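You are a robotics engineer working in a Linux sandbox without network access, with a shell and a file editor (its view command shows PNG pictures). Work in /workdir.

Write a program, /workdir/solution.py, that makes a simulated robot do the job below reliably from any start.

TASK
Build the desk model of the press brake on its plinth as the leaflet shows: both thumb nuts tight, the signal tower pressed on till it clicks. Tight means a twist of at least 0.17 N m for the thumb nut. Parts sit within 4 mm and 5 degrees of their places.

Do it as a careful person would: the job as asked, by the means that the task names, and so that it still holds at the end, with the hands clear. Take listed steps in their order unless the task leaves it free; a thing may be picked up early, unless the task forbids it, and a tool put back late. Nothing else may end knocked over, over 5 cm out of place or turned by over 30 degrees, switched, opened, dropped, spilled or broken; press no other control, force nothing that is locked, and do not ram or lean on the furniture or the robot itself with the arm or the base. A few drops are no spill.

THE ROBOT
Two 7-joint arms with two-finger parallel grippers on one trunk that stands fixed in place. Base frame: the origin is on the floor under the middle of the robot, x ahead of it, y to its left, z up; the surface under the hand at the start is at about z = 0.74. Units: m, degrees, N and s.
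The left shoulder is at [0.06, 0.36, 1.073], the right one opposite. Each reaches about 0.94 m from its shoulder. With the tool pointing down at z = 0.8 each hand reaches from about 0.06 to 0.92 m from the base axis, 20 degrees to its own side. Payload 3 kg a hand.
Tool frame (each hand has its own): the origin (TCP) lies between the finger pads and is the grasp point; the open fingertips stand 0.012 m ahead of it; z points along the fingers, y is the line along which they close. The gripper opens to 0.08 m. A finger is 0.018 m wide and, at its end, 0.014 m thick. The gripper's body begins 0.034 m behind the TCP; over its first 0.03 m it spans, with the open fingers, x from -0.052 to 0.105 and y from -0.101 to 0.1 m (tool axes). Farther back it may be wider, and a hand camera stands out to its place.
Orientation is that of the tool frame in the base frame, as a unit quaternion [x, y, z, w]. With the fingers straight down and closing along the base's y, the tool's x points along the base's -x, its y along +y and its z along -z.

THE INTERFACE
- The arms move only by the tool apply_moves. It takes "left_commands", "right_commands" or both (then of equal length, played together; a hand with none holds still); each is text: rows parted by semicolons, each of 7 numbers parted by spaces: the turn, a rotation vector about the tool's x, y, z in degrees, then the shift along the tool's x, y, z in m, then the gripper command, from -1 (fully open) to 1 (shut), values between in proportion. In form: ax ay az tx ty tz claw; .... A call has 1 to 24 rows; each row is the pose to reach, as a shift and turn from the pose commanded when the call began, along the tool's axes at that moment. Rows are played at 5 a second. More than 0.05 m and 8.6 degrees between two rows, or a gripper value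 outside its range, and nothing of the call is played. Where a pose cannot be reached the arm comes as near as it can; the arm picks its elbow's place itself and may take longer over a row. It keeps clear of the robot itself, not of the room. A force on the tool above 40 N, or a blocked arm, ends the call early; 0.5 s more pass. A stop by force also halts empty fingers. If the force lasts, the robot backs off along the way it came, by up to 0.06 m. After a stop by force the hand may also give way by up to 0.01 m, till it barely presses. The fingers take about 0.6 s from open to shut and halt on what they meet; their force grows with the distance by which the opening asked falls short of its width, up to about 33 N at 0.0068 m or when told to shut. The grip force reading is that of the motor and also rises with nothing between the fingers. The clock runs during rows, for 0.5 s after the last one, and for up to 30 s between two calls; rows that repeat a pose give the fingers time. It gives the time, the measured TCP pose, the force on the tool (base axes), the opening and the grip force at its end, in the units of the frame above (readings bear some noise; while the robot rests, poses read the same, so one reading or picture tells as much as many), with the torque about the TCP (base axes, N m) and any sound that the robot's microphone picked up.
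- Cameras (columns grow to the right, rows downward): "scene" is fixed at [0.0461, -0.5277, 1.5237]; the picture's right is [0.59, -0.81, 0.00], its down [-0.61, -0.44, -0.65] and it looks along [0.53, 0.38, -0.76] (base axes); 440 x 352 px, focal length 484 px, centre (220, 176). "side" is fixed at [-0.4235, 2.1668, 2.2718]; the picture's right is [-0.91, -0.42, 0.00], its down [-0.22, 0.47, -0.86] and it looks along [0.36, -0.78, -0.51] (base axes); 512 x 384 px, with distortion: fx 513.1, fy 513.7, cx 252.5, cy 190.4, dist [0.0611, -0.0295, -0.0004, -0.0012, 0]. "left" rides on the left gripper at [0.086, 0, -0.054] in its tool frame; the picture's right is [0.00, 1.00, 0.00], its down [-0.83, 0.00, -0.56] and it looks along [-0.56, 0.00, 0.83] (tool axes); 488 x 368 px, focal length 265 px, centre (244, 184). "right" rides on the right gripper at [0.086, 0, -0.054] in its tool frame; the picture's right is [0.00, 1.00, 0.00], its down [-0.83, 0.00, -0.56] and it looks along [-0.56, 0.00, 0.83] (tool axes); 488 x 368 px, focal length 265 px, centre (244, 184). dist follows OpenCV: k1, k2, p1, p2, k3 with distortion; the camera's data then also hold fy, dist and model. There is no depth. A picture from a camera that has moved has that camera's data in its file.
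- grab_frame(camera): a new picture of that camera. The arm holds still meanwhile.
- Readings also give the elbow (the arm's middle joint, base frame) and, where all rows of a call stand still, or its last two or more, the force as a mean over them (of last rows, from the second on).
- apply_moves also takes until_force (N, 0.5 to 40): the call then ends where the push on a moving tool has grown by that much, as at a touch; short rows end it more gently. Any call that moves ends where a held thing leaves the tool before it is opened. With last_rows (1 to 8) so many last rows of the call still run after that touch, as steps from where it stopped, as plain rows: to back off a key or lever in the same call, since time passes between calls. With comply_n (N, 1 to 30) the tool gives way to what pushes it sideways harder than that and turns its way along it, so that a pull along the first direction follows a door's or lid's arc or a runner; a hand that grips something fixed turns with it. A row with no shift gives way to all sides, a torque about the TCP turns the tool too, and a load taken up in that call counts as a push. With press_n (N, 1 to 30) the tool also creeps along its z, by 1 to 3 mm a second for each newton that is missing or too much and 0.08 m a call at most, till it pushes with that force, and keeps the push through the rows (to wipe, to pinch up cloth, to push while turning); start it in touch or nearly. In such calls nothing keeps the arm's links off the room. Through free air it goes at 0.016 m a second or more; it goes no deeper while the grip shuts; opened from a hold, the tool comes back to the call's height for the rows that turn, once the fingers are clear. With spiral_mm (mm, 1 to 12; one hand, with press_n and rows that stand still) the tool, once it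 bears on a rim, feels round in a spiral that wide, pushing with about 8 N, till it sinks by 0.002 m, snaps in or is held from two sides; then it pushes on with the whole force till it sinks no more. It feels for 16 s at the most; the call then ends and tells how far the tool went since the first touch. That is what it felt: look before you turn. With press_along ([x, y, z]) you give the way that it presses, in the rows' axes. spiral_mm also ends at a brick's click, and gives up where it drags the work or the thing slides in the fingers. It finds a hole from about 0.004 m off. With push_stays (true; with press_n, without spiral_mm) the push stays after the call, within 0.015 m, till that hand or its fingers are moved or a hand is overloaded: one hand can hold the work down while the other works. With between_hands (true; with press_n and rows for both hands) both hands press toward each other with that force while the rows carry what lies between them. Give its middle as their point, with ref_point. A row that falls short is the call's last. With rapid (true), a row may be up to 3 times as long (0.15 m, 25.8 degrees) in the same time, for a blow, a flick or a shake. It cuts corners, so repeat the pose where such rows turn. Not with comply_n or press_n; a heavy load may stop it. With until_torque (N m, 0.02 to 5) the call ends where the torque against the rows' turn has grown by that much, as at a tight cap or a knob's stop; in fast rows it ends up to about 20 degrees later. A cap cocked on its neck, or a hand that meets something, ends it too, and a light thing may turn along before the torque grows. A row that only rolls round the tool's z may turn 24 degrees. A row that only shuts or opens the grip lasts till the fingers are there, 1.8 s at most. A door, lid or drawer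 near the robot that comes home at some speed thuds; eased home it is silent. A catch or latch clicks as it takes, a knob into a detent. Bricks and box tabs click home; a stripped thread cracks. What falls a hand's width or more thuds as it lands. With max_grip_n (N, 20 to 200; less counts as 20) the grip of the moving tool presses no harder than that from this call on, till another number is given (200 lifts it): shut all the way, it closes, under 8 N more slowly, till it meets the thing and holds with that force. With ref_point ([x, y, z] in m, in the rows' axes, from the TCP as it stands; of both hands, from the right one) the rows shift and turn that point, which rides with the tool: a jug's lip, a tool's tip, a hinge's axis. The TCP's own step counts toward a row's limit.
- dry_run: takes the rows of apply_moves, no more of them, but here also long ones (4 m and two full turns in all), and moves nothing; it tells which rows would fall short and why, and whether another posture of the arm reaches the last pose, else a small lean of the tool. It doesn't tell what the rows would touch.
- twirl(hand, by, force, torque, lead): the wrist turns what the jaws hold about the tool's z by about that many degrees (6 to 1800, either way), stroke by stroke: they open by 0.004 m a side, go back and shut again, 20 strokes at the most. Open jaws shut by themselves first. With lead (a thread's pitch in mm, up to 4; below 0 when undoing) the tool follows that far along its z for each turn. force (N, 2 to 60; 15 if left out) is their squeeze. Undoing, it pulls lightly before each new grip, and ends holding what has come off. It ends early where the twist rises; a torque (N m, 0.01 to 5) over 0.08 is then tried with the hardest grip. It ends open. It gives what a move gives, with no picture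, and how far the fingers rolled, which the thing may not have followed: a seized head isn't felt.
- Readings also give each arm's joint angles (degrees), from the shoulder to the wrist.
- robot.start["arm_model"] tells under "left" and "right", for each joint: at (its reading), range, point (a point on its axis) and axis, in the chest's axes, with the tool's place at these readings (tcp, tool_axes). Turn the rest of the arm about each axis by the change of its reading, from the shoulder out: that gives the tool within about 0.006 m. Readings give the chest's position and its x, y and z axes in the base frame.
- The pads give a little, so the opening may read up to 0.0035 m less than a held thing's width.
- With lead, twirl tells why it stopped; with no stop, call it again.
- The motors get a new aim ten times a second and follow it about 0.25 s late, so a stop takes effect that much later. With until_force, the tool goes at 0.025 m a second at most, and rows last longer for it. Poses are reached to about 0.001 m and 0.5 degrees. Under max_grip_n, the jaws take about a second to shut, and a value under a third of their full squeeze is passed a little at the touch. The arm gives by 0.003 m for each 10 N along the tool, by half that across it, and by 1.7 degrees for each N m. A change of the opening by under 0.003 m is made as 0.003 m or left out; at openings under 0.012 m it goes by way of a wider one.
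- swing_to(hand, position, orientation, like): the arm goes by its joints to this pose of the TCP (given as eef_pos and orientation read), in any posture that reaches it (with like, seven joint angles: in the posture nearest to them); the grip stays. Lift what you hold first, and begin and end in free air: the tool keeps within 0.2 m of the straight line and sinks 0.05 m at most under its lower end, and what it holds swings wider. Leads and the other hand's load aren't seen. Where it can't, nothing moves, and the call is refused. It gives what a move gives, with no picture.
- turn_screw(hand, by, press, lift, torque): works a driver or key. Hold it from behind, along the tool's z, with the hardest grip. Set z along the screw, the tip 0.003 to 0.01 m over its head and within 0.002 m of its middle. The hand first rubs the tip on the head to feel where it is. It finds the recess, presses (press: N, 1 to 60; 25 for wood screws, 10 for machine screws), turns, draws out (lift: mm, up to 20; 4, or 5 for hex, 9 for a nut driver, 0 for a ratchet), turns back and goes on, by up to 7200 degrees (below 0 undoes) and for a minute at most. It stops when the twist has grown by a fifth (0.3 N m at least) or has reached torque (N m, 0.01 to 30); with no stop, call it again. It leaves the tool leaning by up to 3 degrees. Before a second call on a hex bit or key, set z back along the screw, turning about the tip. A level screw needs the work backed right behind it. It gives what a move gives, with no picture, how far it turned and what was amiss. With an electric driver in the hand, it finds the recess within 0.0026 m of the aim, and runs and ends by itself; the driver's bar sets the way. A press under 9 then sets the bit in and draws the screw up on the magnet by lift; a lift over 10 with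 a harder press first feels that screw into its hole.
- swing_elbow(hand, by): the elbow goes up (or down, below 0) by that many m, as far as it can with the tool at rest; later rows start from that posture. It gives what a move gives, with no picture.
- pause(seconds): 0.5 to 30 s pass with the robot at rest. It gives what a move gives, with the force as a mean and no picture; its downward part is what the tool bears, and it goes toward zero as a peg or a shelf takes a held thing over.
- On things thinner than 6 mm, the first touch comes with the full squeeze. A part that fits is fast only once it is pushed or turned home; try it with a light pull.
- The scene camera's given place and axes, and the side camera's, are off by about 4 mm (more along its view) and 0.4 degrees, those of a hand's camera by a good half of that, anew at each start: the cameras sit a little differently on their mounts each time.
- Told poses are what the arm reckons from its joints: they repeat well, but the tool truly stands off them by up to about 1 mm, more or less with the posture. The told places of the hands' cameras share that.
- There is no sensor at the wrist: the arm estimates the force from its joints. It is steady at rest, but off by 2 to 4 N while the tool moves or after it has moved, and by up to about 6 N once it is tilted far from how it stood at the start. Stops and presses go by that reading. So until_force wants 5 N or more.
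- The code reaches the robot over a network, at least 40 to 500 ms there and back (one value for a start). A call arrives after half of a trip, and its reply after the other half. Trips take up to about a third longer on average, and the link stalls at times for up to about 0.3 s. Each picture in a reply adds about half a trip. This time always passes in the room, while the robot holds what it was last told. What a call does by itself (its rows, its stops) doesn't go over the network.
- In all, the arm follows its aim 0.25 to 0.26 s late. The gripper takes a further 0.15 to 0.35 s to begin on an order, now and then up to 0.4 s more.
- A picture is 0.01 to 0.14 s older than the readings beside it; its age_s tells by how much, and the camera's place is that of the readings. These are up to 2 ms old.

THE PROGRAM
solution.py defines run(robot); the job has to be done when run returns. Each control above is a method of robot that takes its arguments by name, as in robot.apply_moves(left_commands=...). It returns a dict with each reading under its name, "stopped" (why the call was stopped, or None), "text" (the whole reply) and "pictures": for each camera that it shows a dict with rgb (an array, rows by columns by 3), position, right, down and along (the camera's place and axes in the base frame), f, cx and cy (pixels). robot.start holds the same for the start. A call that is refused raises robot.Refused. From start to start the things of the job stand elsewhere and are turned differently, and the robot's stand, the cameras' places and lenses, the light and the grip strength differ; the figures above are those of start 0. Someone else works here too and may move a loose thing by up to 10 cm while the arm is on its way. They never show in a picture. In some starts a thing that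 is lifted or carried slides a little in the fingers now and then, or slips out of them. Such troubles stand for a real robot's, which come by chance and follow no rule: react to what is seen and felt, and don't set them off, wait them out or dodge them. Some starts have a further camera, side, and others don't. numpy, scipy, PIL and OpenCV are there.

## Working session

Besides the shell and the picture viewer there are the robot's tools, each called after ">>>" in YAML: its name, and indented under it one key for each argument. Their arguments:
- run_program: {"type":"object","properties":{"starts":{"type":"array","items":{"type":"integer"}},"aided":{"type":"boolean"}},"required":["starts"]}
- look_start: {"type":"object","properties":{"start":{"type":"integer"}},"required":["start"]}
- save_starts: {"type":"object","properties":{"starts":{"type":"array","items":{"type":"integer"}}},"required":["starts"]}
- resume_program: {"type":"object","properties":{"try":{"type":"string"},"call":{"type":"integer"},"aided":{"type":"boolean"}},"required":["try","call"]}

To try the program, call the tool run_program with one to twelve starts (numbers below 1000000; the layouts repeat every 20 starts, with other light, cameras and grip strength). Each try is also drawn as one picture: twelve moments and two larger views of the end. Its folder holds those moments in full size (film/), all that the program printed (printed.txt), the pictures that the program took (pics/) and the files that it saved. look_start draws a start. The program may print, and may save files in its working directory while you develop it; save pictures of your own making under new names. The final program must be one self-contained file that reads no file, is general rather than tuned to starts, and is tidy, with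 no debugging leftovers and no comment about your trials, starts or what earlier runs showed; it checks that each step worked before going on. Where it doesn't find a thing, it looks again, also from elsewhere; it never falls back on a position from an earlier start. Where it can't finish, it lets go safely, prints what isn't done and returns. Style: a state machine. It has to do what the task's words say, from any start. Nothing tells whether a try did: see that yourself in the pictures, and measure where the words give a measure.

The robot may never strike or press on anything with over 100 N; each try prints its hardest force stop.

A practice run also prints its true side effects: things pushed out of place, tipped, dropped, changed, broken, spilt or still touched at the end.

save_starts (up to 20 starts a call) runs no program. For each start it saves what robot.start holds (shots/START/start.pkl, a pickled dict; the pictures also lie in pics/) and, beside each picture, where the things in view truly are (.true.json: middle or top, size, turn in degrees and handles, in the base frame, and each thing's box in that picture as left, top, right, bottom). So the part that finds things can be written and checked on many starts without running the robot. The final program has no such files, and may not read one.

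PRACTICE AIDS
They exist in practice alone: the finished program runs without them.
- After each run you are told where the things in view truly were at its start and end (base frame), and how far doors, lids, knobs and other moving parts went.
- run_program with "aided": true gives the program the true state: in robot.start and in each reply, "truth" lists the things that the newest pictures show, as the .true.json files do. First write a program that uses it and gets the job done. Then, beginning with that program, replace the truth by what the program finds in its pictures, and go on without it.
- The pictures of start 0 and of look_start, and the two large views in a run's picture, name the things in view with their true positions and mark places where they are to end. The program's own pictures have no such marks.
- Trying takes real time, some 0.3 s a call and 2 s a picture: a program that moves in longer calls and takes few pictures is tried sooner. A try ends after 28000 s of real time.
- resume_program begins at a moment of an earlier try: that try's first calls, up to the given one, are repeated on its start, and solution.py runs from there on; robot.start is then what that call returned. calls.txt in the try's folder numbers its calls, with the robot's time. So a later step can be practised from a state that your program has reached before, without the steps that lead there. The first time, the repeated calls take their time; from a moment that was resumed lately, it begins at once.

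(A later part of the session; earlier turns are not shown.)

```bash
cd /workdir && cat src/d_arm.py src/e_bench.py
```

```text
# ---------------------------------------------------------------- the arms

DOWN = turn("y", 180)
LENS = pose((0.086, 0, -0.054)) @ turn("y", -34.2) @ turn("z", 90)
FULL_OPENING = 0.08
FINGERTIP = 0.012
UPPER_ARM, FOREARM = 0.327, 0.393


def tool(position, yaw=0.0, pitch=0.0):
    """Fingers down, the camera toward the robot at yaw 0; pitch swings the fingers away from the camera."""
    return pose(position) @ turn("z", yaw) @ turn("y", -pitch) @ DOWN


def looking(target, distance, yaw, pitch):
    """The tool pose whose camera has the target a little above the middle of its picture."""
    result = tool((0, 0, 0), yaw, pitch)
    return pose(target - apply(result @ LENS, [0, -0.12 * distance, distance])) @ result


class Arm:
    """One arm. Its poses are true ones: what the joints tell, put right by the bias that the camera found."""

    def __init__(self, robot, side):
        self.robot, self.side = robot, side
        self.sign = 1 if side == "left" else -1
        self.shoulder = np.add(robot.start["chest position"], robot.start["arm_model"][side]["point"][0])
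        self.other = None
        self.reply = robot.start
        self.bias = np.zeros(3)
        self.mount = np.eye(4)
        self.woods = []
        self.sounds = ""
        self.commanded = self.told
        self.asked_opening = FULL_OPENING
        self.rest = tool((0.44, 0.39 * self.sign, 1.11))

    def read(self, name):
        return self.reply[f"{self.side}_{name}"]

    @property
    def told(self):
        return pose(self.read("eef_pos"), Rotation.from_quat(self.read("orientation")).as_matrix())

    @property
    def pose(self):
        return pose(self.bias) @ self.told

    @property
    def aim(self):
        return pose(self.bias) @ self.commanded

    @property
    def at_rest(self):
        return gap(self.aim, self.rest)[0] < 0.02

    def wrist(self, target):
        """The middle of the wrist, and the direction from there to the tool's axis."""
        knuckle = apply(target, [0, 0, -0.207])
        outward = knuckle - self.shoulder
        outward = unit(outward - (outward @ target[:3, 2]) * target[:3, 2])
        return knuckle - 0.088 * outward, outward

    def elbow(self, target):
        """Where the elbow is when it stands as high as it can."""
        line = self.wrist(target)[0] - self.shoulder
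        length, along = np.linalg.norm(line), unit(line)
        ahead = min((length ** 2 + UPPER_ARM ** 2 - FOREARM ** 2) / (2 * length), UPPER_ARM)
        return self.shoulder + ahead * along + np.sqrt(UPPER_ARM ** 2 - ahead ** 2) * unit(UP - along[2] * along)

    def bulk(self, target, opening):
        """Middles and half sizes, in the tool's frame, of boxes round the fingers (six), hand, wrist and forearm."""
        half = opening / 2 / MM
        boxes = [(-10, 10, side * (half + inner), side * (half + outer), back, front) for side in (1, -1)
                 for inner, outer, back, front in ((0, 14, -6, 12), (9, 20, -16, -6), (10, 25.5, -37, -16))]
        ends = np.reshape(boxes + HAND, (-1, 3, 2)) * MM
        wrist, outward = self.wrist(target)
        joints = wrist + np.vstack([np.outer([-0.06, 0.06], np.cross(target[:3, 2], outward)),
                                    np.outer([0.25, 0.5, 0.75], self.elbow(target) - wrist)])
        return (np.vstack([ends.mean(2), apply(inverse(target), joints)]),
                np.vstack([np.ptp(ends, axis=2) / 2, np.full((2, 3), 0.05), np.full((3, 3), 0.06)]))

    @property
    def cloud(self):
        middles, halves = self.bulk(self.aim, FULL_OPENING)
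        lattice = np.array([point for point in itertools.product(range(-3, 4), repeat=3) if max(map(abs, point)) == 3])
        return apply(self.aim, np.vstack(middles[:, None] + (halves[:, None] + 0.015) * lattice / 3))

    def strain(self, target):
        """How near a pose is to the end of the arm's length or of its last joint's turn: 1 is at the end."""
        wrist, outward = self.wrist(target)
        roll = np.degrees(np.arctan2(-outward @ target[:3, 1], -outward @ target[:3, 0]))
        stretch = np.linalg.norm(wrist - self.shoulder)
        straight = unit(wrist - self.shoulder) @ target[:3, 2]
        return max((stretch - 0.61) / 0.1, (abs(wrap(roll + 45 * self.sign)) - 110) / 45, (straight - 0.6) / 0.3, 0)

    def highest(self, target, height):
        """The pose straight above the target that is as near to the height as the arm reaches."""
        above = (raised(target, rise) for rise in np.arange(height - target[2, 3], 0, -0.01))
        return next((top for top in above if self.strain(top) <= 1), target)

    def twist(self, target):
        """The tool's yaw, counted the way round that the last joint can go."""
        x, y = target[:2, 3] - self.shoulder[:2]
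        middle = np.degrees(np.arctan2(y, x)) - 45 * self.sign
        return middle + wrap(heading(target @ DOWN) - middle)

    def path(self, start, goal, step, degrees=7.5):
        """Evenly spaced poses along a straight line, without the start."""
        ends = []
        for end in (start, goal):
            twist = self.twist(end)
            ends.append(np.r_[offset(end @ DOWN @ turn("z", -twist)), np.radians(twist)])
        change = ends[1] - ends[0]
        count = max(np.linalg.norm(change[:3]) / step, np.degrees(np.linalg.norm(change[3:])) / degrees, 1)
        between = np.linspace(ends[0], ends[1], int(np.ceil(count)) + 1)[1:]
        return [nudge(values) @ turn("z", np.degrees(values[6])) @ DOWN for values in between]

    def rows(self, poses):
        claw = 1 - 2 * self.asked_opening / FULL_OPENING
        changes = np.array([offset(inverse(self.aim) @ target) for target in poses])
        changes[:, 5] = np.unwrap(changes[:, 5])
        text = "; ".join(" ".join(f"{value:.5f}" for value in (*np.degrees(change[3:]), *change[:3], claw))
                         for change in changes)
        return {f"{self.side}_commands": text}

    def go(self, *goals, step=0.04, hold=0, **options):
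        """Moves through the goals. Tells whether the tool went all the way."""
        poses = [self.aim]
        for goal in goals:
            poses += self.path(poses[-1], goal, step)
        poses = poses[1:] + poses[-1:] * hold
        return all(self.play(poses[first:first + 24], **options) for first in range(0, len(poses), 24))

    def play(self, poses, **options):
        self.reply = self.robot.apply_moves(**self.rows(poses), **options)
        self.sounds += str(self.reply.get("heard", ""))
        self.commanded = pose(-self.bias) @ poses[-1]
        distance, angle = gap(self.commanded, self.told)
        arrived = not self.reply["stopped"] and distance < 4 * MM and angle < 3
        weight = 0.25 if arrived and "press_n" not in options else 1.0
        self.commanded = self.commanded @ nudge(weight * offset(inverse(self.commanded) @ self.told))
        return arrived

    def sweep(self, *goals, step=0.04):
        """A long move through free air. The elbow, which sags sideways over such moves, is raised after it."""
        arrived = self.go(*goals, step=step, hold=3)
        sideways = unit(np.cross(self.wrist(self.aim)[0] - self.shoulder, UP))
        if abs((self.read("elbow") - self.shoulder) @ sideways) > 0.03:
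            self.reply = self.robot.swing_elbow(hand=self.side, by=0.1)
            self.go(self.aim, hold=1)
        return arrived

    def roll(self, degrees, position, rate=23.0, **options):
        """Turns the tool about its own axis on its way to a position close by. Tells whether it went all the way."""
        shares = np.linspace(0, 1, int(abs(degrees) / rate) + 2)[1:]
        return self.play([pose(share * (position - self.aim[:3, 3])) @ self.aim @ turn("z", share * degrees)
                          for share in shares], **options)

    def roll_room(self):
        """How far the last joint can turn the tool back (below 0) and on."""
        return np.array([-140, 140]) + self.sign * (self.read("joint angles")[6] + 45)

    def set_opening(self, opening):
        self.asked_opening = min(opening, FULL_OPENING)
        self.go(hold=2)

    def holds(self, width):
        return max(1.2 * MM, width - 3.6 * MM) < self.read("opening") < width + 1.5 * MM

    def look(self):
        picture = self.robot.grab_frame(camera=self.side)["pictures"][self.side]
        return View(picture, self, self.other)
# ---------------------------------------------------------------- what stands on the table

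LEAST_MATCH = 0.22
GOOD_MATCH = 0.3


class Bench:
    """Everything on the table, as far as the cameras have found it."""

    def __init__(self):
        self.plinth, self.racks, self.leaflet, self.steps = make_kit()
        self.parts = [part for step in self.steps for part in step]
        self.things = [self.plinth, *self.racks, self.leaflet, *self.parts]
        self.table = None

    @property
    def model(self):
        return self.group(self.plinth)

    def group(self, thing):
        """The thing and the parts that stand in it."""
        return [thing] + [part for part in self.parts if (self.plinth if part.fitted else part.rack) is thing]

    def obstacles(self, *without):
        return np.vstack([np.zeros((0, 3))]
                         + [thing.cloud for thing in self.things if thing.pose is not None and thing not in without])

    def outlook(self, part):
        """The obstacles as they will stand when it is the part's turn."""
        earlier = self.parts[:self.parts.index(part)]
        return np.vstack([self.obstacles(part, *earlier)]
                         + [apply(self.plinth.pose @ other.seat, other.kind.cloud) for other in earlier])

    def put(self, thing, frame):
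        thing.pose = frame
        for part in self.group(thing)[1:]:
            part.pose = None if frame is None else frame @ (part.seat if part.fitted else part.berth)

    def match(self, things, views):
        """How well the views bear the things out where they are believed to be, from 0 to 1."""
        return edge_match(things, views, self.things) * colour_match(things, views, self.things)

    def search(self, thing, views):
        """Looks for the thing all over the table. Tells whether it was found."""
        kind, group = thing.kind, self.group(thing)
        self.put(thing, None)
        chart = Chart(views, self.things)
        standing = kind.on_table(np.eye(4))
        self.put(thing, standing)
        yaws = range(-120, -59, 4) if kind is LEAFLET else range(0, kind.symmetry or 1, 8)
        doubt = {PLINTH: 180, HOUSING: 45}.get(kind, 360)
        length, width, _ = np.ptp(kind.corners, axis=0) / MM
        best, found = LEAST_MATCH, None
        for guess, yaw in itertools.product(chart.guesses(group, yaws, self.table), range(0, 360, doubt)):
            self.put(thing, guess @ turn("z", yaw) @ standing)
            align(group, views, self.things, slack(4 + length / 9, 4 + width / 9, yaw=min(25, 1.5 / kind.size)))
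            score = self.match(group, views)
            if score > best:
                best, found = score, thing.pose
        self.put(thing, found)
        return found is not None

    def recognise(self, thing, views):
        """Looks for the thing near where it is believed to be. Tells whether it was found."""
        before, group = thing.pose, self.group(thing)
        align(group, views, self.things, slack(24, 24, yaw=20 * thing.kind.turns))
        distance, angle = gap(before, thing.pose)
        if self.match(group, views) > GOOD_MATCH and distance < 0.02 and angle < 16:
            return True
        self.put(thing, before)
        return False

    def locate_model(self, own, witness):
        """Fits the model to the working hand's view, and the other hand's view to the model."""
        self.put(self.plinth, PLINTH.on_table(self.plinth.pose))
        align(self.model, [own, witness], self.things, slack(10, 10, yaw=5))
        if self.match(self.model, [own, witness]) < GOOD_MATCH:
            return False
        places = []
        for view in (witness, own):
            align(self.model, [view], self.things, slack(1.5, 1.5, 0.8, yaw=0.5))
            places.append(self.plinth.pose)
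        witness.told_camera = places[1] @ inverse(places[0]) @ witness.told_camera
        return True

    def locate_seat(self, part, views):
        """The part's place, shifted with the play of the parts that are to bear it."""
        nominal, changes = self.plinth.pose @ part.seat, []
        for bearer in part.bearers:
            if bearer is not self.plinth:
                align([bearer], views, self.things, slack(0.6, 0.6, roll=0.6, pitch=0.6 * (bearer.kind is POST)))
            changes.append(offset(inverse(nominal) @ bearer.pose @ inverse(bearer.seat) @ part.seat))
        return nominal @ nudge(np.mean(changes, 0) * (1, 1, 0, 0, 0, 1))

    def check_hold(self, part, views, tool_pose):
        """Finds how the part sits between the fingers, in case it has slid."""
        gripped, turns = part.pose, part.kind.turns
        swivel = 20 if part.kind is PANEL else 0.5 * turns
        align([part], views, self.things, slack(0.8, 0.8, 0.6, 0.5, 0.6, min(swivel, 2)), tool_pose)
        steady, score = part.pose, self.match([part], views)
        part.pose = gripped
        align([part], views, self.things, slack(14, 0.8, 28, 0.5, 25, swivel), tool_pose)
        align([part], views, self.things, slack(3, 0.5, 3, 0.3, 4, 0.3 * turns), tool_pose)
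        if self.match([part], views) < score * 1.1:
            part.pose = steady

    def find_at_seat(self, part, views):
        """Finds how the part sits in or near its place on the model. Tells whether it is seen there."""
        seat, turns = self.plinth.pose @ part.seat, part.kind.turns
        part.pose = seat
        align([part], views, self.things, slack(1.2, 1.2, 0.8, 1, 1, turns))
        near, score = part.pose, self.match([part], views)
        part.pose = seat
        align([part], views, self.things, slack(10, 10, 14, 10, 10, 10 * turns))
        if self.match([part], views) < score * 1.15:
            part.pose = near
        return self.match([part], views) > LEAST_MATCH
```

```bash
cd /workdir && cat src/f_plan.py
```

```text
# ---------------------------------------------------------------- planning

PITCHES = (0, 8, -8, 16, -16, 27, -27, 40, -40)
FINGER_ROOM = 16 * MM
RELEASE_ROOM = 6 * MM
SAFE_ROOM = 20 * MM
SLIDE = 25 * MM
HOVER = 45 * MM


class Purpose(Enum):
    FIT = auto()
    SET_ASIDE = auto()
    TOW = auto()


@dataclass
class Plan:
    """One arm takes a part, at start, by the grip (the tool's pose in the part's frame) and brings it to goal."""
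    cost: float
    purpose: Purpose
    part: Thing
    arm: Arm
    grip: np.ndarray
    width: float
    start: np.ndarray
    goal: np.ndarray


def cheapest(plans):
    return min((plan for plan in plans if plan), key=lambda plan: plan.cost, default=None)


def room_round(frame, boxes, points):
    """The least distance, up to 3 cm, of the points from the boxes (each a middle and half sizes, in the frame)."""
    room, local = 0.03, apply(inverse(frame), points)
    for middle, half_size in boxes:
        near = local[np.abs(local[:, 2] - middle[2]) < half_size[2] + room]
        room = np.linalg.norm(np.maximum(np.abs(near - middle) - half_size, 0), axis=1).min(initial=room)
    return room


class Planner:
    """Chooses arms, grips and ways that are in reach and clear of everything on the bench."""

    def __init__(self, bench, arms):
        self.bench, self.arms = bench, arms
        self.handy = set()

    def clearance(self, arm, target, opening, points):
        """The room round the arm."""
        middles, halves = arm.bulk(target, opening)
        lowest = (apply(target, middles) - halves @ np.abs(target[:3, :3]).T)[6:].min(0)
        return min(room_round(target, zip(middles, halves), points),
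                   lowest[2] - TABLE_Z, lowest[1] - self.bench.table[0][1] - 0.01)

    def route(self, arm, goal, load=None):
        """The way up, across and down to the goal, as low as is safe, and its risk, which is 0 for a safe one."""
        points = np.vstack([self.bench.obstacles(load), arm.other.cloud])
        opening, least, way = max(arm.read("opening"), arm.asked_opening), np.inf, None

        def risk(target):
            room = self.clearance(arm, target, opening, points)
            if load:
                box = load.kind.middle, np.ptp(load.kind.corners, axis=0) / 2 + SLIDE * UP
                room = min(room, room_round(target @ inverse(arm.pose) @ load.pose, [box], points))
            return max(0, 1 - room / SAFE_ROOM) ** 2 + 20 * max(0, arm.strain(target) - 1.02)

        lowest = max(arm.aim[2, 3], goal[2, 3])
        for inward, height in itertools.product((0, 0.07, 0.14, 0.21), [lowest, *np.arange(lowest + 0.025, 1.13, 0.025)]):
            tops = [arm.highest(end, height) for end in (arm.aim, goal)]
            if inward:
                tops[1:1] = [arm.highest(shift(*inward * unit((0.4, 0.2 * arm.sign) - top[:2, 3])) @ top, height)
                             for top in tops]
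            total = sum(risk(step) for a, b in zip(tops, tops[1:]) for step in [a, *arm.path(a, b, 0.03, 15)])
            if total < least:
                least, way = total, tops + [goal]
            if least == 0:
                break
        return way, least

    def is_free(self, arm, target, points):
        return all(arm.strain(step) < 0.95 and self.clearance(arm, step, FULL_OPENING, points) > SAFE_ROOM
                   for step in (target, raised(target, 0.08)))

    def vantage(self, arm, point, yaw, distance=0.17, pitch=0):
        """A pose from which the arm's camera sees the point, as near to the one asked for as can be."""
        points = self.bench.obstacles()
        changes = itertools.product((1, 1.2, 1.45, 1.75, 2.1), range(-180, 180, 15), (0, 12, -12, 25, -25, 45))
        for farther, turned, tipped in sorted(changes, key=lambda c: 3 * c[0] + abs(c[1]) / 30 + abs(c[2]) / 20):
            target = looking(point, distance * farther, yaw + turned, pitch + tipped)
            if self.is_free(arm, target, points):
                return target
        return arm.rest

    def witness(self, plan):
        """The pose from which the idle hand's camera best sees the part, both in the fingers and at its goal."""
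        arm, kind = plan.arm.other, plan.part.kind
        places = (plan.part.pose, plan.goal)
        drop = places[0][2, 3] - places[1][2, 3]
        points = np.vstack([self.bench.obstacles(), plan.arm.cloud, plan.arm.cloud - drop * UP])
        solids = [(plan.arm.pose, hand(plan.width))] + [(thing.pose, thing.kind.prisms) for thing in self.bench.model]
        point = np.mean([apply(place, kind.middle) for place in places], 0)

        def merit(target):
            eye, total = (target @ LENS)[:3, 3], 0.0
            for weight, place in zip((2, 1), places):
                patches, normals = apply(place, kind.patches[::5]), kind.normals[::5] @ place[:3, :3].T
                total += weight * np.log(apparent_areas(patches, normals, eye) @ in_sight(patches, eye, solids) + 1e-5)
            return total + 2 * abs(unit(eye - point) @ plan.arm.pose[:3, 1])

        targets = []
        for yaw, pitch in itertools.product(range(-180, 180, 15), (0, 15, 30)):
            outward = (looking(point, distance, yaw, pitch) for distance in (0.2, 0.24, 0.28, 0.33, 0.39))
            targets += itertools.islice((target for target in outward if self.is_free(arm, target, points)), 1)
        targets.sort(key=merit, reverse=True)
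        return next((target for target in targets if self.route(arm, target)[1] == 0), arm.rest)

    def effort(self, arm, target, opening, rise, points):
        """The cost of working at a pose and of coming straight down to it; infinite where that can't be done."""
        strain = max(arm.strain(target), arm.strain(raised(target, rise)))
        if strain > 1 or target[1, 3] * arm.sign < -0.2 or target[2, 2] > -0.45 or abs(target[2, 1]) > 0.3:
            return np.inf
        room = min(self.clearance(arm, raised(target, height), opening, points) for height in (0, 0.025))
        if room < 1.5 * MM:
            return np.inf
        return 3 * max(0, strain - 0.7) + (max(0, 0.01 - room) / 0.004) ** 2 + abs(arm.twist(target)) / 360

    def grips(self, kind, pitches):
        """The cost, the tool's pose in the part's frame and the width of each way to hold a part, cheapest first."""
        options = []
        for (rank, (x, z, width, yaw)), pitch, flip in itertools.product(
                enumerate(kind.grips), pitches, (0, 180) if kind.symmetry == 360 else (0,)):
            grip = tool((x, 0, z + min(abs(pitch) / 8, 3) * MM), yaw + flip, pitch)
            if apply(inverse(grip), kind.corners)[:, 2].min() > -0.03:
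                options.append((0.4 * rank + abs(pitch) / 15, grip, width))
        return sorted(options, key=lambda option: option[0])

    def carry(self, purpose, part, start, goals, points):
        """The best plan to bring a part from start to one of the goals in one go, or None."""
        at_start, at_goal = (points[np.linalg.norm(points[:, :2] - end[:2, 3], axis=1) < 0.25]
                             for end in (start, goals[0]))
        starts = [start] if purpose is Purpose.TOW else part.kind.alike(start)
        straight = purpose is Purpose.FIT and part.kind is NUT
        best = None
        for (cost, grip, width), arm in itertools.product(self.grips(part.kind, (0,) if straight else PITCHES), self.arms):
            if best and cost >= best.cost:
                break
            taking = [self.effort(arm, end @ grip, width + FINGER_ROOM, 0.1, at_start) for end in starts]
            if min(taking) < np.inf:
                leaving = [self.effort(arm, end @ grip, width + RELEASE_ROOM, 0.1, at_goal) for end in goals]
                cost += min(taking) + min(leaving)
                if cost < (best.cost if best else np.inf):
                    best = Plan(cost, purpose, part, arm, grip, width, starts[np.argmin(taking)], goals[np.argmin(leaving)])
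        return best

    def fit(self, part, start, seat, points):
        return self.carry(Purpose.FIT, part, start, part.kind.alike(self.bench.plinth.pose @ seat), points)

    def set_aside(self, part, keep_free=None):
        """A plan to stand a loose part on a free spot: off the points to keep free, else one it can be fitted from."""
        bench, kind = self.bench, part.kind
        points, outlook = bench.obstacles(part), bench.outlook(part)
        spots = np.array(list(itertools.product(np.arange(bench.table[0][0] + 0.02 + kind.size / 2, 0.76, 0.02),
                                                np.arange(-0.3, 0.31, 0.02))))
        room = cKDTree(np.vstack([points, outlook if keep_free is None else keep_free])[:, :2]).query(spots)[0]
        spots, room = spots[room > 0.02 + kind.size / 2], room[room > 0.02 + kind.size / 2]
        one_sided = [max(arm.strain(tool((x, y, TABLE_Z))) for arm in self.arms) > 0.95 or abs(y) > 0.19 for x, y in spots]
        merits = np.minimum(room, 0.07 + kind.size / 2) - 0.05 * np.abs(spots[:, 1]) - 0.1 * np.array(one_sided)
        for spot in spots[np.argsort(-merits)][:24:3]:
            goals = [kind.on_table(shift(*spot) @ turn("z", yaw)) for yaw in range(0, 360, 30)]
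            plan = self.carry(Purpose.SET_ASIDE, part, part.pose, goals, points)
            if plan and (keep_free is not None or self.fit(part, plan.goal, part.seat, outlook)):
                return plan
        return None

    def overreach(self, plinth_pose):
        """The greatest strain that a part still to be fitted would ask of its arm with the plinth there."""
        strains = [0]
        for part in self.bench.parts:
            if not part.fitted:
                arms = [arm for arm, rack in zip(self.arms, self.bench.racks) if part.rack in (rack, None)]
                x, z, *_ = part.kind.grips[0]
                strains.append(min(arm.strain(tool(apply(plinth_pose @ part.seat, (x, 0, z)))) for arm in arms))
        return max(strains)

    def tow(self):
        """A plan to slide the plinth into reach by a plate that stands in it, or first to clear its way."""
        bench, plinth = self.bench, self.bench.plinth
        others = [thing for thing in bench.things if thing.pose is not None and thing not in bench.model]
        options = []
        for way in itertools.product(np.arange(-0.2, 0.001, 0.01), np.arange(-0.1, 0.101, 0.01), [0]):
            if self.overreach(pose(way) @ plinth.pose) < 0.92 and (plinth.cloud[:, 0] + way[0]).min() > bench.table[0][0]:
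                stages = [inverse(pose(np.multiply(way, part)) @ plinth.pose) for part in (0.33, 0.67, 1)]
                hit = [thing for thing in others if any(
                    (np.abs(apply(stage, thing.cloud)[:, :2]) < PLINTH.corners.max(0)[:2] + 0.012).all(1).any()
                    for stage in stages)]
                if all(thing in bench.parts and not thing.rack for thing in hit):
                    options.append((np.linalg.norm(way) + 0.06 * len(hit), way, hit))
        if not options:
            return None
        _, way, hit = min(options, key=lambda option: option[0])
        if hit:
            return self.set_aside(hit[0], np.vstack([plinth.cloud + np.multiply(way, part) for part in (0.5, 1)]))
        plans = (self.carry(Purpose.TOW, part, part.pose, [pose(way) @ part.pose], bench.obstacles(*bench.model))
                 for part in bench.model[1:3])
        return next(filter(None, plans), None)

    def prepare(self):
        """A plan to move a loose part that would be out of the hands' reach when its turn comes."""
        for part in self.bench.parts:
            if part.berth is None and part.pose is not None and not part.fitted and part not in self.handy:
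                if self.fit(part, part.pose, part.seat, self.bench.outlook(part)):
                    self.handy.add(part)
                elif plan := self.set_aside(part):
                    return plan
        return None

    def next_plan(self, parts):
        """What to do next toward fitting the given parts, which belong to one step."""
        bench = self.bench
        if 1 < len(bench.model) < 4 and self.overreach(bench.plinth.pose) > 0.99 and (plan := self.tow()):
            return plan
        if len(bench.model) > 2 and (plan := self.prepare()):
            return plan
        for part in parts:
            twins = [twin for twin in parts if twin.kind is part.kind]
            if plan := cheapest(self.fit(twin, twin.pose, part.seat, bench.obstacles(twin)) for twin in twins):
                part.seat = plan.part.seat
                plan.part.seat = inverse(bench.plinth.pose) @ plan.goal
                return plan
        return None
```

```bash
cd /workdir && cat src/g_job.py
```

```text
# ---------------------------------------------------------------- the job

SURVEY_SPOTS = [(0.52, 0.33, -25), (0.76, 0.33, -12), (0.76, 0.11, 0), (0.52, 0.08, -25)]
ORBIT = [(65, 0), (-20, 20), (-20, -25), (-100, 0), (-165, -15)]
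SIDE_STEPS = [(0, 0), (0, 0), (1.2, 0), (-1.2, 0), (0, 1), (0, -1), (2.5, 0), (-2.5, 0)]
SURVEY_YAWS = (0, -35, 30)
TRIES_PER_PART = 7
THREAD_PITCH = 1 * MM
TIGHT_TORQUES = (0.3, 0.2)
PRESS_FORCE = 28


class State(Enum):
    SURVEY = auto()
    CHOOSE = auto()
    SEARCH = auto()
    APPROACH = auto()
    GRASP = auto()
    TOW = auto()
    CARRY = auto()
    AIM = auto()
    FOLLOW = auto()
    SET_DOWN = auto()
    INSERT = auto()
    START_THREAD = auto()
    TIGHTEN = auto()
    PRESS = auto()
    RELEASE = auto()
    INSPECT = auto()
    FINISH = auto()
    DONE = auto()


FASTENING = {NUT: State.TIGHTEN, TOWER: State.PRESS}


class Job:
    """The state machine. Each state is the method of its name, which returns the next state."""

    def __init__(self, robot):
        self.robot = robot
        self.arms = [Arm(robot, "left"), Arm(robot, "right")]
        self.arms[1].other, self.arms[0].other = self.arms
        self.bench = Bench()
        self.planner = Planner(self.bench, self.arms)
        self.plan = None
        self.sought = None
        self.in_hand = None
        self.misses = 0
        self.tries = Counter()

    def run(self, state=State.SURVEY):
        while state is not State.DONE:
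            try:
                state = getattr(self, state.name.lower())()
            except self.robot.Refused as refusal:
                print(f"The robot refused a move: {refusal}")
                state = State.DONE if state is State.FINISH else State.FINISH
        undone = [part.kind.name for part in self.bench.parts if not part.fitted]
        print("Not done: " + ", ".join(undone) if undone else "The model is built.")

    def may_try(self, what, limit=TRIES_PER_PART):
        self.tries[what] += 1
        return self.tries[what] <= limit

    # ------------------------------------------------------------ moves that several states share

    def retire(self, arm):
        if not arm.at_rest:
            arm.sweep(*self.planner.route(arm, arm.rest)[0])

    def travel(self, arm, goal, load=None):
        self.retire(arm.other)
        return arm.sweep(*self.planner.route(arm, goal, load)[0], step=0.04 if load is None else 0.03)

    def look_at(self, arm, point, yaw, **wishes):
        arm.asked_opening = FULL_OPENING
        self.travel(arm, self.planner.vantage(arm, point, yaw, **wishes))
        return arm.look()

    def overview(self, yaw):
        """Pictures of the whole table, from high above everything on it."""
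        views = []
        for arm in self.arms:
            arm.asked_opening = FULL_OPENING
            arm.sweep(raised(arm.aim, max(0, 1.05 - arm.aim[2, 3])), arm.rest)
        for arm in self.arms:
            for x, y, pitch in SURVEY_SPOTS:
                arm.sweep(looking((x, y * arm.sign, TABLE_Z), 0.39, yaw * arm.sign, pitch))
                views.append(arm.look())
            arm.sweep(arm.rest)
        return views

    def follow_hand(self):
        self.plan.part.pose = self.plan.arm.pose @ self.in_hand

    def call_witness(self):
        arm = self.plan.arm.other
        arm.asked_opening = FULL_OPENING
        arm.sweep(*self.planner.route(arm, self.planner.witness(self.plan))[0])

    def back_off(self):
        arm = self.plan.arm
        above = raised(arm.aim, HOVER)
        if not arm.go(above, step=0.01):
            arm.go(above, step=0.01)

    def let_go(self):
        arm = self.plan.arm
        arm.set_opening(max(arm.read("opening"), self.plan.width) + RELEASE_ROOM)
        self.in_hand = None
        self.back_off()

    def lost(self):
        self.let_go()
        self.retire(self.plan.arm.other)
        self.sought = self.plan.part
        return State.SEARCH

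    # ------------------------------------------------------------ the states

    def survey(self):
        """Finds everything on the table and calibrates the cameras on the plinth."""
        bench = self.bench
        if not self.may_try(State.SURVEY, len(SURVEY_YAWS)):
            return State.FINISH
        views = self.overview(SURVEY_YAWS[self.tries[State.SURVEY] - 1])
        bench.table = Chart(views, []).table()
        large = [bench.plinth, *bench.racks, bench.leaflet]
        if not all([bench.search(thing, views) for thing in large]):
            return State.SURVEY
        close = [self.look_at(arm, bench.plinth.middle, yaw * arm.sign, distance=0.23, pitch=pitch)
                 for arm in self.arms for yaw, pitch in ORBIT]
        if not calibrate(self.arms, bench.plinth, views + close, bench.things):
            return State.SURVEY
        for rack in bench.racks:
            align(bench.group(rack), views, bench.things, slack(6, 6, yaw=2))
        for part in bench.parts:
            if part.pose is None:
                bench.search(part, views)
        return State.CHOOSE

    def choose(self):
        """Plans the next move of the leaflet's first unfinished step."""
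        step = next((step for step in self.bench.steps if not all(part.fitted for part in step)), [])
        parts = [part for part in step if not part.fitted]
        if not parts:
            return State.FINISH
        self.sought = next((part for part in parts if part.pose is None), None)
        if self.sought:
            return State.SEARCH
        self.plan = self.planner.next_plan(parts)
        return State.APPROACH if self.plan and self.may_try(self.plan.part) else State.FINISH

    def search(self):
        """Looks for a thing round the spot where it was last seen, then all over the table."""
        thing, bench = self.sought, self.bench
        self.planner.handy.clear()
        if thing.pose is not None:
            arm = min(self.arms, key=lambda arm: arm.strain(tool(thing.middle)) - arm.sign * thing.middle[1])
            views = [self.look_at(arm, thing.middle, yaw * arm.sign, distance=0.24) for yaw in (30, -60)]
            if bench.recognise(thing, views) or bench.search(thing, views):
                return State.CHOOSE
        for yaw in SURVEY_YAWS:
            if bench.search(thing, self.overview(yaw)):
                return State.CHOOSE
        return State.FINISH

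    def approach(self):
        """Goes over the part and makes sure that it is still there."""
        plan, bench = self.plan, self.bench
        arm, part = plan.arm, plan.part
        part.pose = plan.start
        arm.asked_opening = plan.width + FINGER_ROOM
        if not self.travel(arm, raised(plan.start @ plan.grip, HOVER)):
            return State.CHOOSE
        views = [arm.look()]
        self.sought = bench.plinth if part.fitted else part.rack or part
        if not bench.recognise(self.sought, views):
            return State.SEARCH
        if self.sought is not part:
            align([part], views, bench.things, slack(0.6, 0.6, roll=1.5, pitch=1 * (part.kind is POST)))
        distance, angle = gap(plan.start, part.pose)
        return State.GRASP if distance < 6 * MM and angle < 6 else State.CHOOSE

    def grasp(self):
        """Takes the part and, unless it serves as a handle, lifts it clear."""
        plan = self.plan
        arm, part = plan.arm, plan.part
        if not arm.go(part.pose @ plan.grip, step=0.005, until_force=10):
            return self.lost()
        arm.set_opening(0)
        if not arm.holds(plan.width):
            return self.lost()
        missed = (inverse(arm.pose) @ part.pose @ plan.grip)[:3, 3]
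        self.in_hand = pose(missed * (1, 0, 1)) @ inverse(plan.grip)
        if plan.purpose is Purpose.TOW:
            return State.TOW
        part.rack = None
        arm.go(raised(arm.aim, HOVER), step=0.006)
        return State.CARRY if arm.holds(plan.width) else self.lost()

    def tow(self):
        """Slides the plinth by the plate in the fingers."""
        plan, bench = self.plan, self.bench
        before = plan.arm.pose
        plan.arm.go(raised(plan.goal @ inverse(plan.start) @ plan.arm.aim, -0.5 * MM), step=0.004, hold=2)
        bench.put(bench.plinth, shift(*(plan.arm.pose - before)[:2, 3]) @ bench.plinth.pose)
        self.let_go()
        self.sought = bench.plinth
        return State.SEARCH

    def carry(self):
        """Brings the part over its goal, and the idle hand's camera beside it."""
        plan = self.plan
        self.follow_hand()
        over = raised(plan.goal @ pose(plan.part.kind.bypass), SLIDE)
        self.travel(plan.arm, over @ inverse(self.in_hand), plan.part)
        self.follow_hand()
        if not plan.arm.holds(plan.width):
            return self.lost()
        self.call_witness()
        self.misses, plan.arm.sounds = 0, ""
        return State.AIM

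    def aim(self):
        """Finds the held part and its goal in the pictures of both hands."""
        plan, bench = self.plan, self.bench
        views = [plan.arm.look(), plan.arm.other.look()]
        self.follow_hand()
        if plan.purpose is Purpose.FIT:
            if not bench.locate_model(*views):
                return State.FOLLOW
            plan.goal = bench.locate_seat(plan.part, views)
        bench.check_hold(plan.part, views, plan.arm.pose)
        self.in_hand = inverse(plan.arm.pose) @ plan.part.pose
        return State.INSERT if plan.purpose is Purpose.FIT else State.SET_DOWN

    def follow(self):
        """Looks for the model, which has been moved, with the idle hand, while the other one keeps its part."""
        plan, bench = self.plan, self.bench
        arm, point = plan.arm.other, bench.plinth.middle
        self.retire(arm)
        plan.arm.sweep(raised(plan.arm.aim, plan.arm.rest[2, 3] - plan.arm.aim[2, 3]), plan.arm.rest, step=0.03)
        self.follow_hand()
        views = [self.look_at(arm, point, yaw * arm.sign, distance=0.36) for yaw in (30, -20, -70)]
        if not bench.search(bench.plinth, views) or not self.may_try(plan.part):
            return State.FINISH
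        plan.goal = bench.plinth.pose @ plan.part.seat
        if plan.arm.strain(plan.goal @ plan.grip) > 1:
            plan.goal, plan.purpose = plan.start, Purpose.SET_ASIDE
        return State.CARRY

    def set_down(self):
        """Stands the part on the table."""
        plan = self.plan
        goal = plan.goal @ inverse(self.in_hand)
        plan.arm.go(raised(goal, 0.014), step=0.01)
        plan.arm.go(raised(goal, -1 * MM), step=0.0015, until_force=6)
        plan.part.pose = plan.goal
        self.let_go()
        self.retire(plan.arm.other)
        return State.CHOOSE

    def insert(self):
        """Lowers the part into its place; where it lands on an edge, the next try goes a little to one side."""
        plan = self.plan
        arm, kind = plan.arm, plan.part.kind
        goal = plan.goal @ inverse(self.in_hand)
        goal = shift(*apply(turn("z", arm.twist(goal)), (*SIDE_STEPS[self.misses], 0)) * MM) @ goal
        beside = pose(plan.goal[:3, :2] @ kind.bypass[:2]) @ goal
        arm.go(raised(beside, kind.bypass[2] + 0.012), raised(beside, kind.travel + 0.008), step=0.006)
        arm.go(raised(goal, kind.travel + 0.004), step=0.002, hold=1)
        arm.go(raised(goal, -1.5 * MM), step=0.0015, until_force=7)
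        if not arm.holds(plan.width):
            return self.lost()
        self.misses += 1
        if arm.pose[2, 3] - goal[2, 3] > kind.proud + 3 * MM and self.misses < len(SIDE_STEPS):
            arm.go(raised(goal, kind.travel + 0.014), step=0.005, hold=2)
            return State.AIM
        return State.START_THREAD if kind is NUT else FASTENING.get(kind, State.RELEASE)

    def start_thread(self):
        """Turns the nut on the end of its stud, first back and then on, so that it takes the thread."""
        plan, arm = self.plan, self.plan.arm
        self.retire(arm.other)
        axis = pose(plan.goal[:3, 3])
        for end, sink in enumerate((0, 1.2 * MM)):
            degrees = 0.9 * arm.roll_room()[end]
            shares = np.linspace(0, 1, int(abs(degrees) / 7) + 2)[1:]
            arm.go(*[raised(axis @ turn("z", -share * degrees) @ inverse(axis) @ arm.aim, -share * sink)
                     for share in shares])
        return State.TIGHTEN

    def tighten(self):
        """Runs the nut down with a light grip, which slips at the end, then turns it tight with a firm one."""
        plan, arm = self.plan, self.plan.arm
        centre, loose = (plan.goal @ plan.grip)[:3, 3], plan.width + 7 * MM

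        def new_grip(opening, position):
            arm.set_opening(loose)
            arm.roll(arm.roll_room()[0], position)
            arm.set_opening(opening)

        arm.set_opening(loose)
        arm.go(tool(centre, arm.twist(arm.aim)), step=0.004, until_force=10)
        for strokes in (8, 2, 4):
            for _ in range(strokes):
                new_grip(plan.width - 2.5 * MM, centre + THREAD_PITCH * UP)
                arm.roll(arm.roll_room()[1], centre)
            for torque in TIGHT_TORQUES:
                new_grip(0, centre)
                arm.roll(45, centre, rate=2, until_torque=torque)
                if "torque" in str(arm.reply["stopped"]):
                    plan.part.fastened = True
                    return State.RELEASE
        return State.RELEASE

    def press(self):
        """Presses on the top of the tower with the shut fingertips and listens for its click."""
        plan, arm = self.plan, self.plan.arm
        if self.in_hand is not None:
            self.let_go()
        top = tool(apply(plan.goal, (0, 0, TOWER.corners[:, 2].max() + FINGERTIP)), arm.twist(arm.aim))
        arm.set_opening(0)
        arm.go(raised(top, 0.012), step=0.006, hold=1)
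        arm.go(raised(top, -3 * MM), step=0.0015, until_force=6)
        arm.go(hold=12, press_n=PRESS_FORCE)
        plan.part.fastened = "snap" in arm.sounds or "click" in arm.sounds
        self.back_off()
        arm.set_opening(FULL_OPENING / 2)
        return State.INSPECT

    def release(self):
        """Lets go of the part in its place."""
        self.let_go()
        return State.INSPECT

    def inspect(self):
        """Checks with both cameras that the part sits in its place."""
        arm, part, bench = self.plan.arm, self.plan.part, self.bench
        part.pose = self.plan.goal
        if arm.other.at_rest:
            self.call_witness()
        views = [arm.look(), arm.other.look()]
        self.retire(arm.other)
        self.sought = part
        if not (bench.locate_model(*views) and bench.find_at_seat(part, views)):
            return State.SEARCH
        distance, angle = gap(bench.plinth.pose @ part.seat, part.pose)
        part.fitted = distance < 3 * MM and angle < 4 and (part.fastened or part.kind not in FASTENING)
        centred = np.linalg.norm((part.pose - self.plan.goal)[:2, 3]) < 3 * MM
        if not part.fitted and centred and part.kind in FASTENING:
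            return FASTENING[part.kind] if self.may_try((part, "fastening"), 2) else State.FINISH
        return State.CHOOSE

    def finish(self):
        """Puts back what a hand still holds and takes the hands clear."""
        if self.in_hand is not None:
            self.plan.goal = self.plan.start
            self.follow_hand()
            self.travel(self.plan.arm, raised(self.plan.goal @ inverse(self.in_hand), HOVER), self.plan.part)
            self.set_down()
        for arm in self.arms:
            self.retire(arm)
        return State.DONE


def run(robot):
    Job(robot).run()
```

```bash
cd /workdir && cat dev/hooks.py build.py tools/vw.py tools/lg.py tools/realplan.py tools/mock.py tools/st.py; ls; ls runs | tail -30
```

```text
# ================================================================ development hooks
import pickle as _pk, time as _time, sys as _sys, types as _types, copy as _copy, io as _io, base64 as _b64, zlib as _zl
cv2.setNumThreads(1)
np.set_printoptions(precision=2, suppress=True, linewidth=200)
_LOG = open('log.txt', 'w'); _D = _types.SimpleNamespace(n=0, job=None, views=0, truth=None, clock=0, depth=0, state=None)
_K = np.array([1e3, 1e3, 1e3, 57.3, 57.3, 57.3])
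def _log(*a): print(*a, file=_LOG, flush=True)
class _P(_pk.Pickler):
    def persistent_id(s, o):
        if isinstance(o, _Spy): return ('robot', '')
        if isinstance(o, Kind): return ('g', [k for k, v in _G.items() if v is o][0])
        if isinstance(o, Enum): return (type(o).__name__, o.name)
        if isinstance(o, type) and _G.get(o.__name__) is o: return ('g', o.__name__)
class _U(_pk.Unpickler):
    def persistent_load(s, p): return _D.robot if p[0] == 'robot' else _G[p[1]] if p[0] == 'g' else _G[p[0]][p[1]]
_G = globals()
def _dumps(o):
    b = _io.BytesIO(); _P(b).dump(o); return b.getvalue()
class _Spy:
    def __init__(s, r): s.r = r; s.start = r.start; s.Refused = r.Refused
    def __getattr__(s, name):
        def call(**k):
            _D.n += 1
            try: r = getattr(s.r, name)(**k)
            except s.Refused as e: _log('   REFUSED', name, e); raise
            _D.truth = r.pop('truth', None) or _D.truth
            if name == 'grab_frame':
                _D.views += 1
                with open('views.pkl', 'ab') as f: _pk.dump(dict(pic=r['pictures'][k['camera']], side=k['camera'], job=_dumps(_D.job), truth=_D.truth, state=_D.state, n=_D.views), f)
                _log('   #%d view %d %s' % (_D.n, _D.views, k['camera'])); return r
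            side = k.get('hand') or ('left' if 'left_commands' in k else 'right'); _D.clock = r.get('clock', _D.clock)
            ex = [l[:400] for l in r['text'].split('\n') if not l.startswith(('left_', 'right_', 'left joints', 'right joints', 'chest', 'clock', 'stops so'))]
            if name == 'dry_run': _log('   dry', ex); return r
            _log('   #%d %.0fs %s' % (_D.n, _D.clock, side[0]), {a: b for a, b in k.items() if 'commands' not in a and a != 'hand'} or '', np.array(r[side + '_eef_pos']) * 1e3, 'F', np.array(r[side + '_force']), 'Mz', r[side + '_moment'][2], 'o %.1f g %.0f' % (r[side + '_opening'] * 1e3, r[side + '_grip_force']), *ex)
            return r
        return call
def _truth_err(t):
    if not _D.truth or t.pose is None: return ''
    c = [u for u in _D.truth if u['name'].endswith(t.kind.name)]
    if not c: return ''
    u = min(c, key=lambda u: np.linalg.norm(u['centre'] - t.middle))
    return 'truth-est %s yaw %.0f tilt %s' % (t.pose[:3, :3].T @ (u['centre'] - t.middle) * 1e3, wrap(u['yaw'] + 90 * (t.kind in (FRAME, PANEL)) - heading(t.pose), t.kind.symmetry or .01), u['tilt'])
_align = align
def align(things, views, world, bounds, *a, **k):
    p = things[0].pose; r = _align(things, views, world, bounds, *a, **k)
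    if not _D.depth: _log('     align', things[0].kind.name, len(things), offset(inverse(p) @ things[0].pose) * _K, 'e %.2f c %.2f' % (edge_match(things, views, world), colour_match(things, views, world)), _truth_err(things[0]))
    return r
def _quiet(f, say):
    def g(*a, **k):
        _D.depth += 1; t = _time.process_time(); r = f(*a, **k); _D.depth -= 1; _log('    ', say(r, *a), '%.1fs' % (_time.process_time() - t)); return r
    return g
Bench.search = _quiet(Bench.search, lambda r, b, t, v, *a: 'search %s %s' % (t.kind.name, (t.middle, round(heading(t.pose)), round(lean(t.pose)), round(b.match(b.group(t), v), 2), _truth_err(t)) if r else None))
calibrate = _quiet(calibrate, lambda r, arms, *a: 'calibrate %s %s' % (r, [str(np.r_[offset(x.mount) * _K, x.bias * 1e3]) for x in arms]))
_play = Arm.play
def _play2(s, poses, **k):
    r = _play(s, poses, **k); _log('        err', (s.pose - poses[-1])[:3, 3] * 1e3, 'q', np.round(s.read('joint angles')).astype(int), 'elb', np.array(s.read('elbow')), '' if r else 'NOT ARRIVED'); return r
Arm.play = _play2
def _wrap(name):
    f = getattr(Job, name)
    def g(s):
        _D.job = s; _D.state = name; p = s.plan
        if name == 'choose' and _STOP(s): name2 = 'finish'; _log('STOP'); open('ck_%d.pkl' % _D.n, 'wb').write(_dumps(s)); return State.FINISH
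        if name in ('choose', 'aim', 'finish', 'tighten', 'press', 'search'): open('ck_%d.pkl' % _D.n, 'wb').write(_dumps(s))
        d = ''
        if name == 'approach': d = '%s %s %s cost %.1f pitch %.0f grip %s' % (p.purpose.name, p.part.kind.name, p.arm.side, p.cost, lean(p.grip @ DOWN), p.grip[:3, 3] * 1e3)
        elif name == 'search': d = s.sought.kind.name
        elif p and name != 'choose': d = p.part.kind.name
        _log(name.upper(), d, '@%d t=%.0f cpu=%.0f' % (_D.n, _D.clock, _time.process_time()))
        return f(s)
    setattr(Job, name, g)
for _s in State:
    if _s.name != 'DONE': _wrap(_s.name.lower())
_STOP = lambda job: False
_CK = None
def run(robot):
    _D.robot = r = _Spy(robot)
    if _CK:
        _D.n = _CK[0]; job = _U(_io.BytesIO(_zl.decompress(_b64.b64decode(_CK[1])))).load(); state = State[_CK[2]]
        for k, v in vars(Job(r)).items(): vars(job).setdefault(k, v)
    else: job, state = Job(r), State.SURVEY
    job.run(state)
"""build.py [final] | [dev] [extra.py ...] [ck=runs/X/ck_N.pkl:STATE]"""
import sys,glob,base64,zlib,re
src='\n\n'.join(open(f).read() for f in sorted(glob.glob('/workdir/src/*.py')))
if 'final' not in sys.argv:
    src+=open('/workdir/dev/hooks.py').read()
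    for a in sys.argv[1:]:
        if a.startswith('ck='):
            f,st=a[3:].split(':');src+='_CK = (%s, %r, %r)\n'%(re.search(r'ck_(\d+)',f)[1],base64.b64encode(zlib.compress(open(f,'rb').read())),st)
        elif a.endswith('.py'): src+=open(a).read()
        else: src+=a+'\n'
open('/workdir/solution.py','w').write(src);compile(src,'solution.py','exec');print(len(src.split('\n')),'lines')
"""helpers to load the views of a dev run"""
import sys,io;sys.path[:0]=['/workdir/tools']
from data import *
import data as _d
class _U(pickle.Unpickler):
    def persistent_load(s,p): return None if p[0]=='robot' else vars(_d)[p[1]] if p[0]=='g' else vars(_d)[p[0]][p[1]]
def records(run):
    out={}
    with open(f'/workdir/runs/{run}/views.pkl','rb') as f:
        while True:
            try:r=pickle.load(f)
            except EOFError:return out
            out[r['n']]=r
def _fix(j):
    for a in j.arms: vars(a).setdefault('woods',[])
    return j
def job_of(r): return _fix(_U(io.BytesIO(r['job'])).load())
def ck(run,n=None):
    fs=sorted(glob.glob(f'/workdir/runs/{run}/ck_*.pkl'),key=lambda f:int(f.split('_')[-1][:-4]))
    return _fix(_U(open(fs[0] if n is None else f'/workdir/runs/{run}/ck_{n}.pkl','rb')).load())
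def view_of(r,job=None):
    own=job_of(r);i=r['side']=='right';v=View(r['pic'],own.arms[i],own.arms[1-i]);v.rgb=r['pic']['rgb'];v.truth=r['truth']
    if job:v.arm=job.arms[i]
    return v
def bright(v,scale=2):
    im=(255*np.clip(v.rgb/np.percentile(v.rgb,99.5),0,1)**.7).astype(np.uint8)
    return np.ascontiguousarray(cv2.resize(im,None,fx=scale,fy=scale,interpolation=cv2.INTER_CUBIC)[...,::-1])
if __name__=='__main__':
    R=records(sys.argv[1]);ims=[]
    for a in sys.argv[2:]:
        n=int(a.rstrip('o'));v=view_of(R[n]);sc=2 if len(sys.argv)<5 else 1
        if a.endswith('o'):
            B=job_of(R.get(n+1,R[n])).bench;ims.append(draw(v,[t for t in B.things if t.pose is not None],scale=sc,crop=False))
        else: ims.append(bright(v,sc))
    k=2 if len(ims)<5 else 3
    while len(ims)%k and len(ims)>1: ims.append(ims[0]*0)
    cv2.imwrite('/workdir/view/v.png',np.vstack([np.hstack(ims[i:i+k]) for i in range(0,len(ims),k)]))
"""compact log: lg.py run [from_regex [n]]"""
import sys,re
L=open(f'/workdir/runs/{sys.argv[1]}/log.txt').read().split('\n');out=[]
for l in L:
    l=re.sub(r' +',' ',l).replace('[ ','[').replace(' ]',']').replace('np.float64','').replace('array','')
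    l=re.sub(r'stopped in row (\d+) \(\w+ hand\): the force on the tool changed.*',r'TOUCH r\1',l)
    if l.startswith(' err'):
        if 'q' not in sys.argv: l=re.sub(r' q \[.*\] elb \[.*\]','',l)
        out[-1]+=l
    elif not re.match(r' #\d+ view',l) or 'v' in sys.argv: out.append(l)
if 'a' in sys.argv: out=[l for l in out if not l.startswith(' #') or 'TOUCH' in l or 'NOT ARR' in l or 'view' in l or 'sound' in l]
a=[x for x in sys.argv[2:] if x not in('q','v','a')]
if a:
    i=next(i for i,l in enumerate(out) if re.search(a[0],l));out=out[i:i+int(a[1]) if len(a)>1 else None]
print('\n'.join(l[:420] for l in out))
import sys;sys.path[:0]=['/workdir/tools']
from vw import *
from plantest import sim
def real(run):
    j=ck(run);B=j.bench
    if run=='016_start115':
        R=records(run);V=[view_of(R[n],j) for n in range(1,9)];B.search(B.parts[2],V)
    fresh=Bench()
    for a,b in zip(B.parts,fresh.parts): a.seat=b.seat;a.fastened=False
    return B
if __name__=='__main__':
    for s in sys.argv[1:]:
        run=sorted(glob.glob(f'runs/*_start{s}'))[-1][5:];sim(real(run),int(s))
"""logic test: ideal robot, no pictures"""
import sys,time;sys.path[:0]=['/workdir/tools']
from realplan import *
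import data as D
class Rob:
    class Refused(Exception): pass
    def __init__(s,n):
        s.start=pickle.load(open(f'shots/{n%20}/start.pkl','rb'));s.r={k:v for k,v in s.start.items() if k.startswith(('left','right'))};s.t=0;s.n=0;s.low=[]
    def swing_elbow(s,**k): return dict(s.r,stopped=None)
    def apply_moves(s,**k):
        side='left' if 'left_commands' in k else 'right';arm=s.job.arms[side=='right']
        rows=np.array([r.split() for r in k[side+'_commands'].split(';')],float);assert 1<=len(rows)<=24,len(rows)
        T=pose(s.r[side+'_eef_pos'],Rotation.from_quat(s.r[side+'_orientation']).as_matrix());prev=np.eye(4)
        for r in rows:
            P=nudge(np.r_[r[3:6],np.radians(r[:3])]);d,a=gap(prev,P);assert d<=.05 and a<=(24 if d<.001 and np.abs(r[:2]).max()<.01 else 8.6),(d,a);prev=P;assert -1<=r[6]<=1
        T=T@P;s.r[side+'_eef_pos']=T[:3,3];s.r[side+'_orientation']=Rotation.from_matrix(T[:3,:3]).as_quat();s.t+=len(rows)*.2+.8;s.n+=1
        o=(1-rows[-1,6])*.04;p=s.job.plan;s.r[side+'_opening']=max(o,p.width-.001) if p and p.arm is arm else o
        s.r[side+'_elbow']=arm.elbow(T);x,y=T[:2,3]-arm.shoulder[:2]
        s.r[side+'_joint angles']=[0]*6+[arm.sign*(arm.twist(T)-np.degrees(np.arctan2(y,x)))]
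        out=dict(s.r,stopped='the torque grew' if 'until_torque' in k else None)
        if 'press_n' in k: out['heard']='snap'
        return out
def mock(n,fail={}):
    run=sorted(glob.glob(f'runs/*_start{n}'))[-1][5:];B=real(run);r=Rob(n);j=Job(r);r.job=j;j.bench=j.planner.bench=B
    calls=Counter()
    def stub(name):
        def f(*a,**k): calls[name]+=1;return calls[name] not in fail.get(name,())
        setattr(B,name,f)
    for m in('recognise','locate_model','check_hold','find_at_seat','search'): stub(m)
    B.locate_seat=lambda part,v:B.plinth.pose@part.seat
    old=D.align;D.align=lambda *a,**k:None
    for a in j.arms:
        a.look=lambda:None;a.sweep(a.rest)
    route=j.planner.route;low=[]
    def r2(arm,goal,load=None):
        w=route(arm,goal,load)
        if w[1]>.2 and sys._getframe(1).f_code.co_name!='<genexpr>': low.append((sys._getframe(2).f_code.co_name,j.plan.part.kind.name,round(float(w[1]),1)))
        return w
    j.planner.route=r2
    t=time.time();j.run(State.CHOOSE);D.align=old;print(n,'sim %.0f calls %d cpu %.0f'%(r.t,r.n,time.time()-t),low,flush=True)
if __name__=='__main__':
    for a in sys.argv[1:]:
        n,_,f=a.partition(':');mock(int(n),eval(f) if f else {})
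"""one line of states per run"""
import sys,glob,re
for d in sorted(glob.glob(f'/workdir/runs/{sys.argv[1]}*')):
    L=open(d+'/log.txt').read().split('\n');out=[]
    for l in L:
        m=re.match(r'([A-Z_]+) (.*)@',l)
        if m:
            if m[1]=='APPROACH':
                a=re.match(r'(\w+) (.*) (left|right) cost (\S+) pitch (\S+)',m[2]);out.append('| '+('' if a[1]=='FIT' else a[1]+'-')+a[2].split()[-1]+':'+a[3][0]+('/'+a[5] if a[5]!='0' else ''))
            else: out.append(m[1])
        elif 'REFUSED' in l: out.append('!refused')
        elif 'leant' in l: out.append('!leant')
        elif 'left the tool' in l or 'no longer' in l: out.append('!slip')
        elif 'heard' in l: out.append('!'+re.search(r'heard: (\w+)',l)[1])
        elif 'force limit' in l or 'blocked' in l: out.append('!force')
    s=' '.join(out)+' '
    for p in('GRASP CARRY AIM INSERT RELEASE INSPECT CHOOSE','GRASP CARRY AIM INSERT START_THREAD TIGHTEN RELEASE INSPECT CHOOSE','GRASP CARRY AIM INSERT PRESS !snap INSPECT CHOOSE','GRASP CARRY AIM SET_DOWN CHOOSE','GRASP CARRY AIM SET_DOWN SEARCH CHOOSE'):
        s=re.sub(r'(\| \S+) '+p,r'\1',s)
    print(d.split('/')[-1],s.replace(' | ',', '))
build.py
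dev
log.txt
pics
runs
shots
solution.py
src
start0
tools
view
013_start24
013_start30
013_start36
013_start41
014_start30
015_start30
016_start100
016_start102
016_start103
016_start105
016_start106
016_start107
016_start108
016_start112
016_start114
016_start115
016_start118
016_start119
017_start120
017_start122
017_start123
017_start125
017_start126
017_start127
017_start128
017_start132
017_start134
017_start135
017_start138
017_start139
```

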